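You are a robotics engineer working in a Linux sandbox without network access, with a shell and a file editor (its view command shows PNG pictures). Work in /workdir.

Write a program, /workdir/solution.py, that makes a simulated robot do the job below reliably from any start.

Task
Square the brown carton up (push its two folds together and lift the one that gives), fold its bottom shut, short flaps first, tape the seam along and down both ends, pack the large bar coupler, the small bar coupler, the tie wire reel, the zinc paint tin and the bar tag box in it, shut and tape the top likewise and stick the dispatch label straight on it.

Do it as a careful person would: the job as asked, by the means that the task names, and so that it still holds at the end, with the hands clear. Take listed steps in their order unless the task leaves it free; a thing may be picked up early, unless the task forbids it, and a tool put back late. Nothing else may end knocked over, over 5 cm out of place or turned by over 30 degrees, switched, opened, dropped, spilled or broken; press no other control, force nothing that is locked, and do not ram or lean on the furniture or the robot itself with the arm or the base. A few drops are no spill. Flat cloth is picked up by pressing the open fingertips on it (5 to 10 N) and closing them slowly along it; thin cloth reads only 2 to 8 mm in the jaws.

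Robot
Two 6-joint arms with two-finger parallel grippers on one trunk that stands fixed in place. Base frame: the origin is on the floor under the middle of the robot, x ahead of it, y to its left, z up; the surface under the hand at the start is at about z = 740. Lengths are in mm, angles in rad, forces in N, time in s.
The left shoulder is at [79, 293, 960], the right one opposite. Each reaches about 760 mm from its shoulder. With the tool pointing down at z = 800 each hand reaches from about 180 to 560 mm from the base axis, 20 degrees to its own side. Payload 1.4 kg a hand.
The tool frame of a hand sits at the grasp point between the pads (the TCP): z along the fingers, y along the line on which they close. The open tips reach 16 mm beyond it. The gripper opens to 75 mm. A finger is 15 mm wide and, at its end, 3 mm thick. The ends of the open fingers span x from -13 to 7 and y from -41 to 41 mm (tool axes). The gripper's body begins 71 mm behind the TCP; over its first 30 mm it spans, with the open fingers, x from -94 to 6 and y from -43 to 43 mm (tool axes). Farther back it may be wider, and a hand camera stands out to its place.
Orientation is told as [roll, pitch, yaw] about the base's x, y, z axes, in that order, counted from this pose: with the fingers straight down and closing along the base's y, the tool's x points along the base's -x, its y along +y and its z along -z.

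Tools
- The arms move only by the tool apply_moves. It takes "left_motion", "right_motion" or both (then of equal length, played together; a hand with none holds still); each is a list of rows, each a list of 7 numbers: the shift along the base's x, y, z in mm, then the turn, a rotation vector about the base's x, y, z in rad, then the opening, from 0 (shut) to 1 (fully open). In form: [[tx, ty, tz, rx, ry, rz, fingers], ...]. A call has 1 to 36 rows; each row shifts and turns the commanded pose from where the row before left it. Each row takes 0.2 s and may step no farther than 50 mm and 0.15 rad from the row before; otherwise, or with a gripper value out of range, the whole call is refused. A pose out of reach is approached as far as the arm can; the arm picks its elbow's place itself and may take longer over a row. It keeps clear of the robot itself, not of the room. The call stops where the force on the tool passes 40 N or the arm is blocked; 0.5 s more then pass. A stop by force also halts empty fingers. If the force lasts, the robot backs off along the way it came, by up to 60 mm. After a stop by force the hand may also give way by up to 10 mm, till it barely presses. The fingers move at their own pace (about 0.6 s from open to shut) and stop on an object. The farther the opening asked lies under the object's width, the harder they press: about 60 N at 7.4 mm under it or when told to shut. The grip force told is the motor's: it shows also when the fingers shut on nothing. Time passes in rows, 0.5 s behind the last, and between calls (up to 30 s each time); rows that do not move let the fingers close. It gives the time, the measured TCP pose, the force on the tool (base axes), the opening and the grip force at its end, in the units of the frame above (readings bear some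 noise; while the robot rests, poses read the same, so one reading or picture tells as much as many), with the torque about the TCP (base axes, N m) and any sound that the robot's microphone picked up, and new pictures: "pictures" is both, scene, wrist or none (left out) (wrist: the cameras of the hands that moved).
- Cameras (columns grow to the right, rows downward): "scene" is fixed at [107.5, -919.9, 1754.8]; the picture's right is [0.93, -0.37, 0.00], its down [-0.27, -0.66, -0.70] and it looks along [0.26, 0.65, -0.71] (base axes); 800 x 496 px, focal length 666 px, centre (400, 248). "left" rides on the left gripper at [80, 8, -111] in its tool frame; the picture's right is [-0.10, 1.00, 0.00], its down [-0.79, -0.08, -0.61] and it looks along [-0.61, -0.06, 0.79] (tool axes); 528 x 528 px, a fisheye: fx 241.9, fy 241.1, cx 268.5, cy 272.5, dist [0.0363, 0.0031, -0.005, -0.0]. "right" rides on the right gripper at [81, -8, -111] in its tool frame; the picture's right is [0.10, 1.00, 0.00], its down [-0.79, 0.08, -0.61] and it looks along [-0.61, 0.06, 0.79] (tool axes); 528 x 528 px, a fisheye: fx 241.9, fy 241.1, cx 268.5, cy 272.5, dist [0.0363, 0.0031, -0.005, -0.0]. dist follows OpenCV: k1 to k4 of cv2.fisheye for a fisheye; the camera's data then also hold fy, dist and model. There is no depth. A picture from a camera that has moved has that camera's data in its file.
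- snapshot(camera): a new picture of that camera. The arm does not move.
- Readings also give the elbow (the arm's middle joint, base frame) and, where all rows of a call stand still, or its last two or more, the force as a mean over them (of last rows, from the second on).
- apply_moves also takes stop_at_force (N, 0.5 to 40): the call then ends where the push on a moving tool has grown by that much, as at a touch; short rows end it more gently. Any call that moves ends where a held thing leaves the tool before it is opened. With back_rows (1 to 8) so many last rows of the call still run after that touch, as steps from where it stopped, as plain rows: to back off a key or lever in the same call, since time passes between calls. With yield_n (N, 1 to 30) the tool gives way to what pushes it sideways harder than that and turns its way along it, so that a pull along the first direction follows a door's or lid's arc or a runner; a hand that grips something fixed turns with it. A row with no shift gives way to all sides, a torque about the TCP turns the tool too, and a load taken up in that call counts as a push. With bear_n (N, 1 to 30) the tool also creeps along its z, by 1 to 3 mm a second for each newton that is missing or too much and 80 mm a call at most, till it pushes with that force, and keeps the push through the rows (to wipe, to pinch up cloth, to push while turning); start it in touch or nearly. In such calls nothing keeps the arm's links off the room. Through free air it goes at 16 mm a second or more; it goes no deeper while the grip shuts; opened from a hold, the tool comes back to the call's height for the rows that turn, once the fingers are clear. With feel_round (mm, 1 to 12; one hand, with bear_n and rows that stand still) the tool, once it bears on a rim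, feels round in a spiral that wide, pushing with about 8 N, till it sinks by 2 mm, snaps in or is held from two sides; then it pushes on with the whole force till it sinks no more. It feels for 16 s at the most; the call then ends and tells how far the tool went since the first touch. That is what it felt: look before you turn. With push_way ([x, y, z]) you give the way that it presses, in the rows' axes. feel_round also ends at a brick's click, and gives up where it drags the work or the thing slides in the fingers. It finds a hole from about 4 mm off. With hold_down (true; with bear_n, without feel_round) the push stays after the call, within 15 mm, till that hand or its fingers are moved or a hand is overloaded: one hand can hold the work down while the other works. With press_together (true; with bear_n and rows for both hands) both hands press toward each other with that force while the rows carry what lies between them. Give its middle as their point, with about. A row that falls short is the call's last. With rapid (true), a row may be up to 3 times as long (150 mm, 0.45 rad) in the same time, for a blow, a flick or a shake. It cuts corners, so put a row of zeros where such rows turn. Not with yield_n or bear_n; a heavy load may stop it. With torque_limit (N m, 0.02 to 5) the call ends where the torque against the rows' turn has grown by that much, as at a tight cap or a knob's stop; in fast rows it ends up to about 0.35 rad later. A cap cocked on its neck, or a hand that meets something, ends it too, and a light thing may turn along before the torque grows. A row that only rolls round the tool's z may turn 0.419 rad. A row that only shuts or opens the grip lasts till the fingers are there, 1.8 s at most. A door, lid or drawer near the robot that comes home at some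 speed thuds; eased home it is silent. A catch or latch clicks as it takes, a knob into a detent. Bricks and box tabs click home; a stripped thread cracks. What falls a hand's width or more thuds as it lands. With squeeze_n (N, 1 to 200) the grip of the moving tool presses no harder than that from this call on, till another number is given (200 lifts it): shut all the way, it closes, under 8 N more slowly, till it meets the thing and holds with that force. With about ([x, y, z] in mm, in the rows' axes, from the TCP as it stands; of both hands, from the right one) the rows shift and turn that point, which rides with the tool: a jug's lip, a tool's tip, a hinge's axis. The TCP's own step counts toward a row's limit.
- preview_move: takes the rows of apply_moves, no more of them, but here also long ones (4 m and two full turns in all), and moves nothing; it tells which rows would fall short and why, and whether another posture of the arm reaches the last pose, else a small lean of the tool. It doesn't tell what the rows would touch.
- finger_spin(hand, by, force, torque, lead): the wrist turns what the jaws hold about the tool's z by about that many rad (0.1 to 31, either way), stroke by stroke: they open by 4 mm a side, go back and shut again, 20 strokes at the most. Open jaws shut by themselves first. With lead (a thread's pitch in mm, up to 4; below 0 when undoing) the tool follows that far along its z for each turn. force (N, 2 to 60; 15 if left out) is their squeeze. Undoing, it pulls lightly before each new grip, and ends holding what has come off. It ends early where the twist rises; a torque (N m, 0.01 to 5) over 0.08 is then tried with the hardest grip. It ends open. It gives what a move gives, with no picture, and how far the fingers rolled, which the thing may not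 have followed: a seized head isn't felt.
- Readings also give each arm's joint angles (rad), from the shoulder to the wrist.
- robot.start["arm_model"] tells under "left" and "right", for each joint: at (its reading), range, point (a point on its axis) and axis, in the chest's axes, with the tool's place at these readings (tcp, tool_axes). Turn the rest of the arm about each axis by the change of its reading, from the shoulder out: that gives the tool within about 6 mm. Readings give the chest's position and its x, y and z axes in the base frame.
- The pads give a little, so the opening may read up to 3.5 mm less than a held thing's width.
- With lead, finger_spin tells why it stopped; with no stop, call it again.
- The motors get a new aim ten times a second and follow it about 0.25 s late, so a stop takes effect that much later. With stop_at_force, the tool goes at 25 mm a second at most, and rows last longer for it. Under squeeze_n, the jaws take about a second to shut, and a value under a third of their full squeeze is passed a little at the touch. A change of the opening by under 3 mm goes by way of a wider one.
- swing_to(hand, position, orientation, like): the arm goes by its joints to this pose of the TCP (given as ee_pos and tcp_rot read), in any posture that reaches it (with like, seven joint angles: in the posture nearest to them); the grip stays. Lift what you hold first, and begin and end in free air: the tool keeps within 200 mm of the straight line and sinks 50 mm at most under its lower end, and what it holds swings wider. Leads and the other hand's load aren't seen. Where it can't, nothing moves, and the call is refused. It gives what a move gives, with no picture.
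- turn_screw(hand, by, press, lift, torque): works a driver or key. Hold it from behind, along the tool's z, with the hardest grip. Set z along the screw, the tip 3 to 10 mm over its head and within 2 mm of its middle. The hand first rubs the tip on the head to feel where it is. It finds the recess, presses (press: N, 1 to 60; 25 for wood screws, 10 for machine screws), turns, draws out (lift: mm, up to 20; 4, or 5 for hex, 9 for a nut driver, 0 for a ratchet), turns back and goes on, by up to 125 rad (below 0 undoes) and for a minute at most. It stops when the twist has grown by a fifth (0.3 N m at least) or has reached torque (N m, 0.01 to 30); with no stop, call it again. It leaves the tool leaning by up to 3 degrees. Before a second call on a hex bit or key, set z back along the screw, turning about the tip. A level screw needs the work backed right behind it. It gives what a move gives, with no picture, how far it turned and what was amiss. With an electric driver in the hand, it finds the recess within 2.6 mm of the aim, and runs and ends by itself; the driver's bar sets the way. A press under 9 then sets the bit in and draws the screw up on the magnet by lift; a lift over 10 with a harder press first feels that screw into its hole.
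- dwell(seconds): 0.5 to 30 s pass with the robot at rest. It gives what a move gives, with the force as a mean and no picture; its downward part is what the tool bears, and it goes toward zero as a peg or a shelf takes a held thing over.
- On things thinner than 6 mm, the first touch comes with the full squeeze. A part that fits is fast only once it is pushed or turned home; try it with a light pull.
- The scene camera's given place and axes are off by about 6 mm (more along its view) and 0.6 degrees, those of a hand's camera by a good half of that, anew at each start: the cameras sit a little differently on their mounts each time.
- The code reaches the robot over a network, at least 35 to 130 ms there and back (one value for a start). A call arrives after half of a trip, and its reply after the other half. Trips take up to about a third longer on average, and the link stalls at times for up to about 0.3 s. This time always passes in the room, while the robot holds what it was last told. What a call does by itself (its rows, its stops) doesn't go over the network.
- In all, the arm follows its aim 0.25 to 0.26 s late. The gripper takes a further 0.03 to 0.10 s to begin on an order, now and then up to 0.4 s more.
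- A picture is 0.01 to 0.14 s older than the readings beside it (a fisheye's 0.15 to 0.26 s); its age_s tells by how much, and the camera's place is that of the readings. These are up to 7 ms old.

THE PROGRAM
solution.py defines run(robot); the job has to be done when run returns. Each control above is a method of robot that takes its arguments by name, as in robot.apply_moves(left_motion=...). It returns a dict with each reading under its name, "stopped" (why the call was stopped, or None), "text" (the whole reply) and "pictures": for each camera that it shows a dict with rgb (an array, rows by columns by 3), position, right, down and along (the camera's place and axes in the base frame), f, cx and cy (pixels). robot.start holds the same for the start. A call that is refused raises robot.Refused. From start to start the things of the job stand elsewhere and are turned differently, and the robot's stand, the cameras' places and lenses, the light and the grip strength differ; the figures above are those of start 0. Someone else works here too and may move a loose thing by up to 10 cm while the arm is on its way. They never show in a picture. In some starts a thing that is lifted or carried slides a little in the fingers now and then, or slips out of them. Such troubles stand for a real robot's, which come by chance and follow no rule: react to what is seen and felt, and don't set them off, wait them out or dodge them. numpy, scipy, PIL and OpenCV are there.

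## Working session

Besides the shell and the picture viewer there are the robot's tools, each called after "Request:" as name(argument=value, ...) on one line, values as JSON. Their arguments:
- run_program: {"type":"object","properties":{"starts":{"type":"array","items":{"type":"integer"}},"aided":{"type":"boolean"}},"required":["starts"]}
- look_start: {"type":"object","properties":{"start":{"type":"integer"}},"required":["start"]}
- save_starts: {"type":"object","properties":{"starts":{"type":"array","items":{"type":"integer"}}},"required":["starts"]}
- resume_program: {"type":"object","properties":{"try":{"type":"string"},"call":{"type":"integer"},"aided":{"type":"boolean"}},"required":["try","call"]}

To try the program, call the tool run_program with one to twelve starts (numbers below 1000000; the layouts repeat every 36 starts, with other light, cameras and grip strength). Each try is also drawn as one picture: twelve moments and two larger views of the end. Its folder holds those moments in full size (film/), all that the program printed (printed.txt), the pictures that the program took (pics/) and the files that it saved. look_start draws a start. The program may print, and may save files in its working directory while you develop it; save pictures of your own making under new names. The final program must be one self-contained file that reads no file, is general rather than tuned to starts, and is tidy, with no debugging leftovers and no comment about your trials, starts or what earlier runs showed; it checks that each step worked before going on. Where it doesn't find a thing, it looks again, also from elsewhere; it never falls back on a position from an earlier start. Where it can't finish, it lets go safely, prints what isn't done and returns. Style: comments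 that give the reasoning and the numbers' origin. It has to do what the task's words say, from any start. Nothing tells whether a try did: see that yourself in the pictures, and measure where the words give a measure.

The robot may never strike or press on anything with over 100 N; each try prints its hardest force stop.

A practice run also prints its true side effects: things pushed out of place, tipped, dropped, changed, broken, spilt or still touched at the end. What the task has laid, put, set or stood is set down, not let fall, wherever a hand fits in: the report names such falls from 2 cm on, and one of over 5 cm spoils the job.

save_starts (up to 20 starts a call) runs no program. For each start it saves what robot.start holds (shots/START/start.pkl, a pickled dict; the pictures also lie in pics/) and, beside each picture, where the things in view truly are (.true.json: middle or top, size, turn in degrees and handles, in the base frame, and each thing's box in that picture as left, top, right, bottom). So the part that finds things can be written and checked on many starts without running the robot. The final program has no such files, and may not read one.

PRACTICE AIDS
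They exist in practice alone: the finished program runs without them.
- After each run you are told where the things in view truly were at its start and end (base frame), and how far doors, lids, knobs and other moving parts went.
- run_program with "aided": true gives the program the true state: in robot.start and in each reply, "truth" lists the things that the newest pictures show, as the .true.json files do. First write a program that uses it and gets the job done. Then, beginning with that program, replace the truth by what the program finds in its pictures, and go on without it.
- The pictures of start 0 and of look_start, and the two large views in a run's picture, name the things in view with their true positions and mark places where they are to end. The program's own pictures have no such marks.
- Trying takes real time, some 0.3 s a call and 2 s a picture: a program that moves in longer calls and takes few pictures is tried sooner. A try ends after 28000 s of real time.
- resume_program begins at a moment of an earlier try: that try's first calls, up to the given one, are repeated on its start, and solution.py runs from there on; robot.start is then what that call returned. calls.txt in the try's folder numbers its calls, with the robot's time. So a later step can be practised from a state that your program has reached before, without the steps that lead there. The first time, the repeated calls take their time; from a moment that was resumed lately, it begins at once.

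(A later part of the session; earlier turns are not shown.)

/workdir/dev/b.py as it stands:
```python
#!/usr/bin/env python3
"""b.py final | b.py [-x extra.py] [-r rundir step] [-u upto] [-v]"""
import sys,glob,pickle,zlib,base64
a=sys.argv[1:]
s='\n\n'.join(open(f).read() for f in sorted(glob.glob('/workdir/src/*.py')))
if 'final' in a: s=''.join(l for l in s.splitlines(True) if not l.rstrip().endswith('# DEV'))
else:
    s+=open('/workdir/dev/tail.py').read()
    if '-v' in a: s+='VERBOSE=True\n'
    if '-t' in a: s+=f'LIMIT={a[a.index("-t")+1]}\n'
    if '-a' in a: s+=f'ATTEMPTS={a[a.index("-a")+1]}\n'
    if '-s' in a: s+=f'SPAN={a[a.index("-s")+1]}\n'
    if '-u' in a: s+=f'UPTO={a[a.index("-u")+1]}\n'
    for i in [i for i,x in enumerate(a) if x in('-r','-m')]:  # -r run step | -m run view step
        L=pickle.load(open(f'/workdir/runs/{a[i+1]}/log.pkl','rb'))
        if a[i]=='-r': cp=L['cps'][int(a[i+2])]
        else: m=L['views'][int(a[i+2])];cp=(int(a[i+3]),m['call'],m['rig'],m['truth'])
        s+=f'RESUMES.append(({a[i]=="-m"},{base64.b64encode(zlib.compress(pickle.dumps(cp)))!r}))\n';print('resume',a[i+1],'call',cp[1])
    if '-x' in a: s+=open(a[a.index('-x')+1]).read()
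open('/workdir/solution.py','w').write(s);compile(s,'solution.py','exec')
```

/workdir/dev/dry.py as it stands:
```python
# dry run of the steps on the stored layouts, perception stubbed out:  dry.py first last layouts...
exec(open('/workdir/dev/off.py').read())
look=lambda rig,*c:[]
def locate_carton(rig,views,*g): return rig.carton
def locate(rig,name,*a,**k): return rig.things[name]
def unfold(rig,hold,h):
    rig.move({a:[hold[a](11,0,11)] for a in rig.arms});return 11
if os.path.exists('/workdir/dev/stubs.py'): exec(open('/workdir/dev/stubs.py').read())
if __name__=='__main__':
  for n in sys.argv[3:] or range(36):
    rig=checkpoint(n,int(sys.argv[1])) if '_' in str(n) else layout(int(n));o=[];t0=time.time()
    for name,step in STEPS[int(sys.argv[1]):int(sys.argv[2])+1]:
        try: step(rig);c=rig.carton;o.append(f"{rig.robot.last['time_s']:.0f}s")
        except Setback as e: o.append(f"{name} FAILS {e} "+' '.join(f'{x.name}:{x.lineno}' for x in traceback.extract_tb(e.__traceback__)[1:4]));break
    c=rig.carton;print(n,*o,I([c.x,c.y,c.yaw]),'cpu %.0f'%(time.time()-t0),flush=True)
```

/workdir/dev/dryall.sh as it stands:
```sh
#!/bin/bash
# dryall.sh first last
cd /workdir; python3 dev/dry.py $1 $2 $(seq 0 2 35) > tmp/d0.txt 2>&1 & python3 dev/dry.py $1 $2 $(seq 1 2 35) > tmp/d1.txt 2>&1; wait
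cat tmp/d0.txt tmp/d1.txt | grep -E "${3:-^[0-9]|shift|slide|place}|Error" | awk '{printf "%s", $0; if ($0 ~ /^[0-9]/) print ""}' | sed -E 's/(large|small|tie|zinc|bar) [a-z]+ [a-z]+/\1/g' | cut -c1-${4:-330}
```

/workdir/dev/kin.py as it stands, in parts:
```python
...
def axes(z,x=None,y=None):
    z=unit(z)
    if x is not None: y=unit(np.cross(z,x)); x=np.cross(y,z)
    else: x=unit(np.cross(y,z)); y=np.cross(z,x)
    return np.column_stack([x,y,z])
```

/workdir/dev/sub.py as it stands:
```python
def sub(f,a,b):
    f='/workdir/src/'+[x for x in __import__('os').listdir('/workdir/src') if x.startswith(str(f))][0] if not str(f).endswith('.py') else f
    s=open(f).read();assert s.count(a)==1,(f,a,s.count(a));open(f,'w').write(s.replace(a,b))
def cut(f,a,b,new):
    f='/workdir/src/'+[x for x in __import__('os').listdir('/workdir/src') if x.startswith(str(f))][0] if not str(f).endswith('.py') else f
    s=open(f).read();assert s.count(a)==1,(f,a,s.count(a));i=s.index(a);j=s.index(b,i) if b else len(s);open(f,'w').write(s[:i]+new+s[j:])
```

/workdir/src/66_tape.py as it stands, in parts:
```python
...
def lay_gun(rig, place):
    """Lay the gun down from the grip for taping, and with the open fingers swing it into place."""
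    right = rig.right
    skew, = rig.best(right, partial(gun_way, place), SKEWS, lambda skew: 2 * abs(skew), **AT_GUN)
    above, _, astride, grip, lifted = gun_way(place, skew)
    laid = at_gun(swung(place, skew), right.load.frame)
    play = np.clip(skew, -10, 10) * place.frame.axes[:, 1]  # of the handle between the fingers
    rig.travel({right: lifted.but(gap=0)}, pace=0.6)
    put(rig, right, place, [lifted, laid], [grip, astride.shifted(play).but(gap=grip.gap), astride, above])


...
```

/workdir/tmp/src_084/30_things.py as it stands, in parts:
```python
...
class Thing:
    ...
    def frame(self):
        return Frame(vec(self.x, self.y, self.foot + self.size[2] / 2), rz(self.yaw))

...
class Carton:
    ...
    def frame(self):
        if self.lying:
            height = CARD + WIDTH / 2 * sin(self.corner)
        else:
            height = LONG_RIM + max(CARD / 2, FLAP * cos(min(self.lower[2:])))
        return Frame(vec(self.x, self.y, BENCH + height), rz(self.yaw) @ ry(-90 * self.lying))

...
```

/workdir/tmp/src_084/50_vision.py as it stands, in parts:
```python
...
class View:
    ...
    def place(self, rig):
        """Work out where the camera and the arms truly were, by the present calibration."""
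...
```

```bash
cd /workdir; cat src/55_calibrate.py src/60_square.py
```

```text
# ---------------------------------------------------------------------------------------------
# Calibrating on the flat carton
# ---------------------------------------------------------------------------------------------

SCENE_SPREAD = vec(6, 6, 10, 0.01, 0.01, 0.01)  # the task gives 6 mm and 0.6 degrees
VIEW_SCATTER = vec(0.7, 0.7, 0.7, 0.003, 0.003, 0.003)  # play in the joints, blur of the edges
WORKPLACE = ((0, -900), (950, 550))  # all that the arms can reach, and a little more


@dataclass(frozen=True)
class Sighting:
    """The carton's frame in the frame of one view's camera, and weights for its errors."""
    view: View
    frame: Frame
    weights: np.ndarray


def spot_flat_carton(views):
    """The flat carton, to a centimetre or so: a card-coloured rectangle of its size."""
    outline = patch(10, 2 * (LONG_RIM + FLAP), LENGTH + WIDTH)
    score, x, y, yaw = Plan(views, *WORKPLACE, 6).match([(outline, "card")], range(-90, 90, 3))
    return Carton(x, y, yaw) if score > 0.45 else None


def sight(rig, view, reach):
    """Fit the carton to one view in all six degrees of freedom."""
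    frame, prisms = rig.carton.frame, rig.carton.prisms()

    def moved(x):
        new = frame.child(x[:3], rotation(x[3:]))
        return [replace(prism, frame=new.child(frame.local(prism.frame.origin),
                                               frame.axes.T @ prism.frame.axes))
                for prism in prisms]
    result = fit([view], moved, [reach] * 3 + [reach / 600] * 3, reach)
    if result.support < 0.6 or result.count < 40:
        return None
    found = frame.child(result.x[:3], rotation(result.x[3:]))
    # Neighbouring points of an edge err alike, so six of them count as one.
    loose = np.diag([1e-4] * 3 + [1.0] * 3)
    scatter = np.linalg.inv(result.information + loose) * 1.5 + np.diag(VIEW_SCATTER ** 2)
    return Sighting(view, Frame(view.frame.local(found.origin), view.frame.axes.T @ found.axes),
                    np.linalg.cholesky(np.linalg.inv(scatter)).T)


def adjust(rig, sightings):
    """Find the faults of arms and cameras with which all sightings put the carton in one place.
    It returns the sightings that then fit within three times their expected scatter."""
    if not sightings:
        return []
    carton, n = rig.carton, len(FAULT_SPREAD)
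    groups = [[s for s in sightings if s.view.camera == camera]
              for camera in ("left", "right", "scene")]

    def placed(x):
        return replace(carton, x=carton.x + x[-3], y=carton.y + x[-2], yaw=carton.yaw + x[-1])

    def residuals(x):
        cameras = []
        for i, arm in enumerate(rig.arms):
            if groups[i]:
                cameras += hand_cameras(arm, [s.view for s in groups[i]],
                                        USUAL_FAULTS + x[i * n:i * n + n])
        cameras += [s.view.given.child(x[-9:-6], rotation(x[-6:-3])) for s in groups[2]]
        frame, ordered = placed(x).frame, sum(groups, [])
        found = [camera.child(s.frame.origin, s.frame.axes) for camera, s in zip(cameras, ordered)]
        errors = np.c_[frame.local(np.array([f.origin for f in found])),
                       turn_between(frame.axes, np.array([f.axes for f in found])) @ frame.axes]
        return np.concatenate([s.weights @ error for s, error in zip(ordered, errors)])

    x = np.r_[rig.left.faults - USUAL_FAULTS, rig.right.faults - USUAL_FAULTS,
              rig.scene_faults, ZERO]
    for scale in (8, 2.5):
        x, _ = robust_step(residuals, x, np.r_[FAULT_SPREAD, FAULT_SPREAD, SCENE_SPREAD,
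                                               50, 50, 10], scale)
    rig.left.faults, rig.right.faults = USUAL_FAULTS + x[:n], USUAL_FAULTS + x[n:2 * n]
    rig.scene_faults = x[-9:-3]
    misfit = np.sqrt((residuals(x).reshape(-1, 6) ** 2).mean(1))
    rig.note(placed(x))
    return list(itertools.compress(sum(groups, []), misfit < 3))


def vantages(rig, arm, target, berth, aside=0):
    """Random aims, with their joint angles, from which the hand's camera sees the target. Given
    `aside`, they lie so far to the arm's own side of it, which keeps the two arms apart."""
    draw, aims = rig.random.uniform, []
    for _ in range(1500):
        axes = pointing(-arm.side * draw(-50, 100), draw(15, 90), draw(-150, 150))
        near = target + vec(draw(-100, 100), arm.side * draw(aside - 110, 170), draw(0, 100))
        aim = Aim(near - draw(110, 300) * axes[:, 2], axes, arm.aim.gap if arm.load else 0)
        # The fingers hide what lies far to their side of the camera's view.
        sight_line = unit(aim.tool.local(target) - HAND_BODY[-1, :3])
        if (abs(sight_line[1]) < 0.5 and -0.3 < sight_line[0] < 0.15
                and (not aside or arm.side * (aim.point - target)[1] > aside)):
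            aims.append(aim)
    q, spare = arm.solve(aims)
    good = np.flatnonzero(spare > 0.2)
    good = good[rig.gauge(arm, beside=not aside)(q[good], 0) > berth] if len(good) else good
    if not len(good):
        raise Setback(f"the {arm.name} camera cannot get a view")
    return [aims[i] for i in good], q[good]


def tour(rig, arm, count, berth):
    """Views of the carton with joint angles as unlike as can be: only then can the offsets of the
    six joints be told apart."""
    aims, q = vantages(rig, arm, rig.carton.frame.origin, berth, aside=110)
    here, weights = arm.true_joints()[0], vec(2, 2, 1.5, 1, 1.2, 0.5)
    chosen, ordered = [], []
    for _ in range(count):
        chosen.append(norm((q[:, None] - np.vstack([here, *q[chosen]])) * weights).min(1).argmax())
    while chosen:  # always on to the nearest one
        chosen.sort(key=lambda i: -np.abs(q[i] - here).max())
        here = q[chosen[-1]]
        ordered.append(aims[chosen.pop()])
    return ordered


def calibrate(rig, views):
    """Calibrate on the flat carton. It adds to `views` those that it takes."""
    # Until the things are found, keep above the tallest of them everywhere, and away from the
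    # instruction board, which stands a hand's width behind the carton.
    rig.fixtures = [block("things", Frame(BENCH * UP, np.eye(3)), (3e3, 3e3, 2 * SIZES[FEEDER][2]))]
    rig.things = {}
    carton = spot_flat_carton(views)
    if carton is None:
        rig.travel({arm: vantages(rig, arm, vec(400, 0, BENCH), 80, 110)[0][0] for arm in rig.arms})
        raise Setback("no flat carton is to be seen")
    rig.fixtures.append(block("board", rig.note(carton).ground.child((370, 0, 150)), (240, 520, 320)))
    sightings = []
    for count, berth, reach in ((4, 50, 45), (6, 20, 20)):  # the second round can go nearer
        new = []
        for aims in zip(*[tour(rig, arm, count, berth) for arm in rig.arms]):
            rig.travel(dict(zip(rig.arms, aims)), berth)
            new += look(rig, "left", "right")
        new += look(rig, "scene")
        views += new
        sightings += filter(None, (sight(rig, view, reach) for view in new))
        good = [sighting.view for sighting in adjust(rig, sightings)]
        for arm in rig.arms:  # this fails, too, if someone has moved the carton meanwhile
            fits = [view in good for view in new if view.camera == arm.name]
            if np.mean(fits) < 0.6 or not any(view in good for view in new[-3:-1]):
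                raise Setback("the views of the carton do not agree")
    for view in views:
        view.place(rig)
# ---------------------------------------------------------------------------------------------
# Squaring the carton up
# ---------------------------------------------------------------------------------------------

def at_fold(carton, arm, along, pitch, corner=None, raised=0.0, push=0.0):
    """The shut fingertips in the groove of the left or the right fold of the lying carton.

    Between the two folds lies a crease that stays on the bench. The right fold rises about it
    as the corner opens; the left one can be `raised` about it."""
    corner = carton.corner if corner is None else corner
    crease = carton.ground.child((along, WIDTH / 2 * cos(carton.corner) - LENGTH / 2, 0))
    left = crease(0, LENGTH * cos(raised) - 1, LENGTH * sin(raised))
    right = crease(0, 3 - WIDTH * cos(corner), CARD + WIDTH * sin(corner))
    # Leaning by 33 degrees, the fingers meet the card with the very edge of their tips.
    lean = -33 - 0.6 * raised if arm.side > 0 else 33 + 0.1 * corner
    return Aim(left if arm.side > 0 else right, crease.axes @ rx(lean) @ ry(-pitch) @ DOWNWARD,
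               force=arm.side * push * unit(right - left))


FOLD_CHOICES = list(itertools.product((-24, -12, 0, 12, 24), (0, 5, 10, 15, 20, 28)))
AT_CARTON = {"ignore": ("carton",), "touch": ("bench",), "beside": False}


def squaring_way(carton, arm, along, pitch):
    """The poses of squaring in outline, to judge the room by."""
    hold = partial(at_fold, carton, arm, along, pitch)
    beside = hold().shifted(carton.ground.axes @ vec(0, 11 * arm.side, 0))
    return [beside.shifted(55 * UP), beside, hold(push=15), hold(45, push=6), hold(90, 0, 5),
            hold(90, 50, 2), hold(78).shifted(carton.ground.axes @ vec(0, 60 * arm.side, 30))][:7 - (arm.side > 0)]


def squaring_room(rig, carton, arm, ignore=()):
    ways = [squaring_way(carton, arm, along, pitch) for along, pitch in FOLD_CHOICES
            if pitch in (10, 20)]
    return rig.rate(arm, ways, **{**AT_CARTON, "ignore": ("carton", *ignore)}).max()


def room_around(rig, carton, ignore=()):
    """How far the carton keeps from the other things."""
    points = np.vstack([prism.hull() for prism in carton.prisms()])
    return min(min(shape.distance(points).min(),
                   min(prism.distance(shape.frame.origin) for prism in carton.prisms()))
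               for shape in rig.obstacles(("carton", *ignore, *[good.name for good in rig.packed])))


def slide_flat(rig):
    """If the hands cannot get at both folds, take the flat carton by its side edges and slide it
    to the nearest place where they can. It returns whether that was needed."""
    def workable(carton, room):
        return all(squaring_room(rig, carton, arm, GOODS) > room for arm in rig.arms[::-1])

    def on_the_way(change, share):
        return rig.carton.changed(share * vec(*change))

    if workable(rig.carton, 8):
        return False
    changes = sorted(itertools.product(range(-120, 181, 20), range(-60, 181, 15), range(-40, 56, 5)),
                     key=lambda change: norm(change * vec(1, 1, 2)))
    tight = min(room_around(rig, rig.carton, GOODS), 12) - 4
    change = next((change for change in changes
                   if abs(on_the_way(change, 1).yaw) < 25
                   and rig.bench.distance(on_the_way(change, 1).ground.origin) < -110
                   and all(room_around(rig, on_the_way(change, s), GOODS) > tight for s in (1, 0.6, 0.3))
                   and workable(on_the_way(change, 1), 14)), None)
    if change is None:
        raise Setback("there is no place where both hands reach the folds")
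    goal = on_the_way(change, 1)
    print("  slide", change)  # DEV

    def hold(carton, arm, along, lean, pitch, roll, out=0):
        return Aim(carton.ground(along, arm.side * ((LENGTH + WIDTH) / 2 + 2 + out), 4),
                   carton.ground.axes @ rx(-lean * arm.side) @ ry(-pitch) @ DOWNWARD
                   @ rz(-arm.side * roll))

    def way(arm, *choice):
        beside = hold(rig.carton, arm, *choice, 10)
        return [beside.shifted(60 * UP), beside, hold(goal, arm, *choice, 8)]

    choices = list(itertools.product(range(-120, 121, 24), (4, 15), (0, 15, 30, 45),
                                     (-70, -50, 0, 45, 90)))
    make_room(rig, lambda gone: min(
        room_around(rig, goal, gone) - 5,
        rig.rate(rig.left, [way(rig.left, *choice) for choice in choices],
                 **{**AT_CARTON, "ignore": ("carton", *gone)}).max() - 3), goal)
    chosen = line_up(rig, partial(locate_carton, rig), way, choices, rig.arms,
                     lambda along, lean, pitch, roll: abs(along) / 12 - lean / 3
                     + (pitch + abs(roll)) / 20, **AT_CARTON)
    rig.move({arm: way(arm, *chosen[arm])[:2] for arm in rig.arms})
    ways = {arm: [] for arm in rig.arms}
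    change = goal.x - rig.carton.x, goal.y - rig.carton.y, goal.yaw - rig.carton.yaw
    # 4 N hold it well, and are less than half of what would make it buckle.
    for share, push in ((0, 0), (0, 4), (0.5, 4), (1, 4), (1, 0)):
        aims = {arm: hold(on_the_way(change, share), arm, *chosen[arm]) for arm in rig.arms}
        for arm, aim in aims.items():
            ways[arm].append(aim.but(force=push * unit(aims[rig.other(arm)].point - aim.point)))
    rig.move(ways, 45)
    rig.note(goal)
    rig.move({arm: way(arm, *chosen[arm])[1::-1] for arm in rig.arms})
    locate_carton(rig, look(rig, "left", "right"))
    return True


def unfold(rig, hold, height):
    """Push the folds of the flat carton together and lift the right one until it gives.
    The folds are 7 mm thick, so the tips take their heights from a touch of the bench."""
    left, right = rig.arms
    outward = {arm: rig.carton.ground.axes[:, 1] * arm.side for arm in rig.arms}

    def level(arm, out, z, force=ZERO):
        return hold[arm]().but(point=vec(*(hold[arm]().point + out * outward[arm])[:2], z),
                               force=force)

    rig.move({arm: [level(arm, 11, BENCH + 55), level(arm, 11, BENCH + 8)] for arm in rig.arms})
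    rig.move({arm: [level(arm, 11, BENCH + 2), level(arm, 11, BENCH + 2, -3 * UP)]
              for arm in rig.arms}, 25)
    floor = {arm: arm.tool(*TIP)[2] for arm in rig.arms}
    z = floor[right] + height
    for out in (11, 8, 5):
        rig.move({left: [level(left, out - 2, floor[left], -UP)], right: [level(right, out, z)]}, 25)
        z += floor[right] + height - right.tool(*TIP)[2]
    for push, lift in ((3, 0), (6, 0), (6, 25), (9, 25), (12, 25), (15, 25), (18, 25), (21, 25)):
        rig.move({left: [level(left, 0, floor[left], -push * outward[left] - 3 * UP)] * 4,
                  right: [level(right, 0, z + lift,
                                -push * outward[right] + (lift > 0) * (0.5 - 0.075 * push) * UP)]},
                 25)
        if -right.lag @ outward[right] - left.lag @ outward[left] > 25:
            raise Setback("a fingertip slipped off its fold")
        if right.tool(*TIP)[2] > floor[right] + height + 16:
            return
    raise Setback("the fold does not give")


def opened(carton, corner):
    """The lying carton at another corner angle, with its lower wall where it was."""
    x, y, _ = carton.ground(0, WIDTH / 2 * (cos(carton.corner) - cos(corner)), 0)
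    return replace(carton, x=x, y=y, corner=corner)


def square_up(rig):
    """Open the flat carton, and bend its corners past square so that they stay near it."""
    for _ in range(3):
        if rig.carton.corner > 8 or not slide_flat(rig):
            break
    make_room(rig, lambda gone: squaring_room(rig, rig.carton, rig.left, gone) - 5)
    chosen = line_up(rig, partial(locate_carton, rig),
                     lambda arm, *choice: squaring_way(rig.carton, arm, *choice), FOLD_CHOICES,
                     rig.arms, lambda along, pitch: abs(along) / 6 + abs(pitch - 8) / 1.5,
                     **AT_CARTON)
    carton = rig.carton
    hold = {arm: partial(at_fold, carton, arm, *chosen[arm]) for arm in rig.arms}
    if carton.corner < 8:
        unfold(rig, hold, (7.5, 6.0, 9.0)[rig.attempt % 3])
    else:
        rig.move({arm: [*squaring_way(carton, arm, *chosen[arm])[:2], hold[arm]()] for arm in rig.arms})
    corners = np.linspace(max(carton.corner, 11), 90, 12)[1:]
    rig.maybe = [opened(carton, corner) for corner in (27, 55, 79)]
    rig.move({arm: [hold[arm](c, 0, np.interp(c, (11, 35, 60, 90), (11, 6, 4, 2.5))) for c in corners]
              for arm in rig.arms}, 45)
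    # Let go now, the corners would spring back to 27 degrees; bent to their end at 135 they rest
    # near 80. Raising the left fold does that without the carton leaning over the things.
    angles = [*np.linspace(0, 47, 11), *np.linspace(42, 1, 8)]
    inward = -carton.ground.axes[:, 1]
    rig.move({rig.right: [hold[rig.right](90).but(force=-7.5 * UP)],
              rig.left: [hold[rig.left](90, a).but(force=(2.2 - a / 50) * inward
                                                   + (0 < i < 11) * (1.5 - a / 100) * UP)
                         for i, a in enumerate(angles)]}, 75)
    fold = hold[rig.right](78)
    rig.move({rig.left: [hold[rig.left]().shifted(35 * UP - 12 * inward)],
              rig.right: [fold, fold.shifted(25 * UP + 20 * inward),
                          fold.shifted(35 * UP + 60 * inward)]}, 45)
    rig.note(opened(carton, 79))
    locate_carton(rig, look(rig, "left", "right"), opened(carton, 35))
    if rig.carton.corner < 68:
        raise Setback(f"the corners sprang back to {rig.carton.corner:.0f} degrees")
```

```bash
cd /workdir; cat > tmp/e.py <<'EOF'
exec(open('/workdir/dev/sub.py').read())
sub(66,'''    play = np.clip(skew, -10, 10) * place.frame.axes[:, 1]  # of the handle between the fingers
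''','''    # The handle has play between the fingers, and the arm gives as it pushes.
    play = (np.clip(skew, -10, 10) + skew / 2) * place.frame.axes[:, 1]
''')
EOF
python3 tmp/e.py; python3 dev/b.py -t 4000; (nohup dev/dryall.sh 1 14 > tmp/dry_a.txt 2>&1 &)
```

```text
(no output)
```

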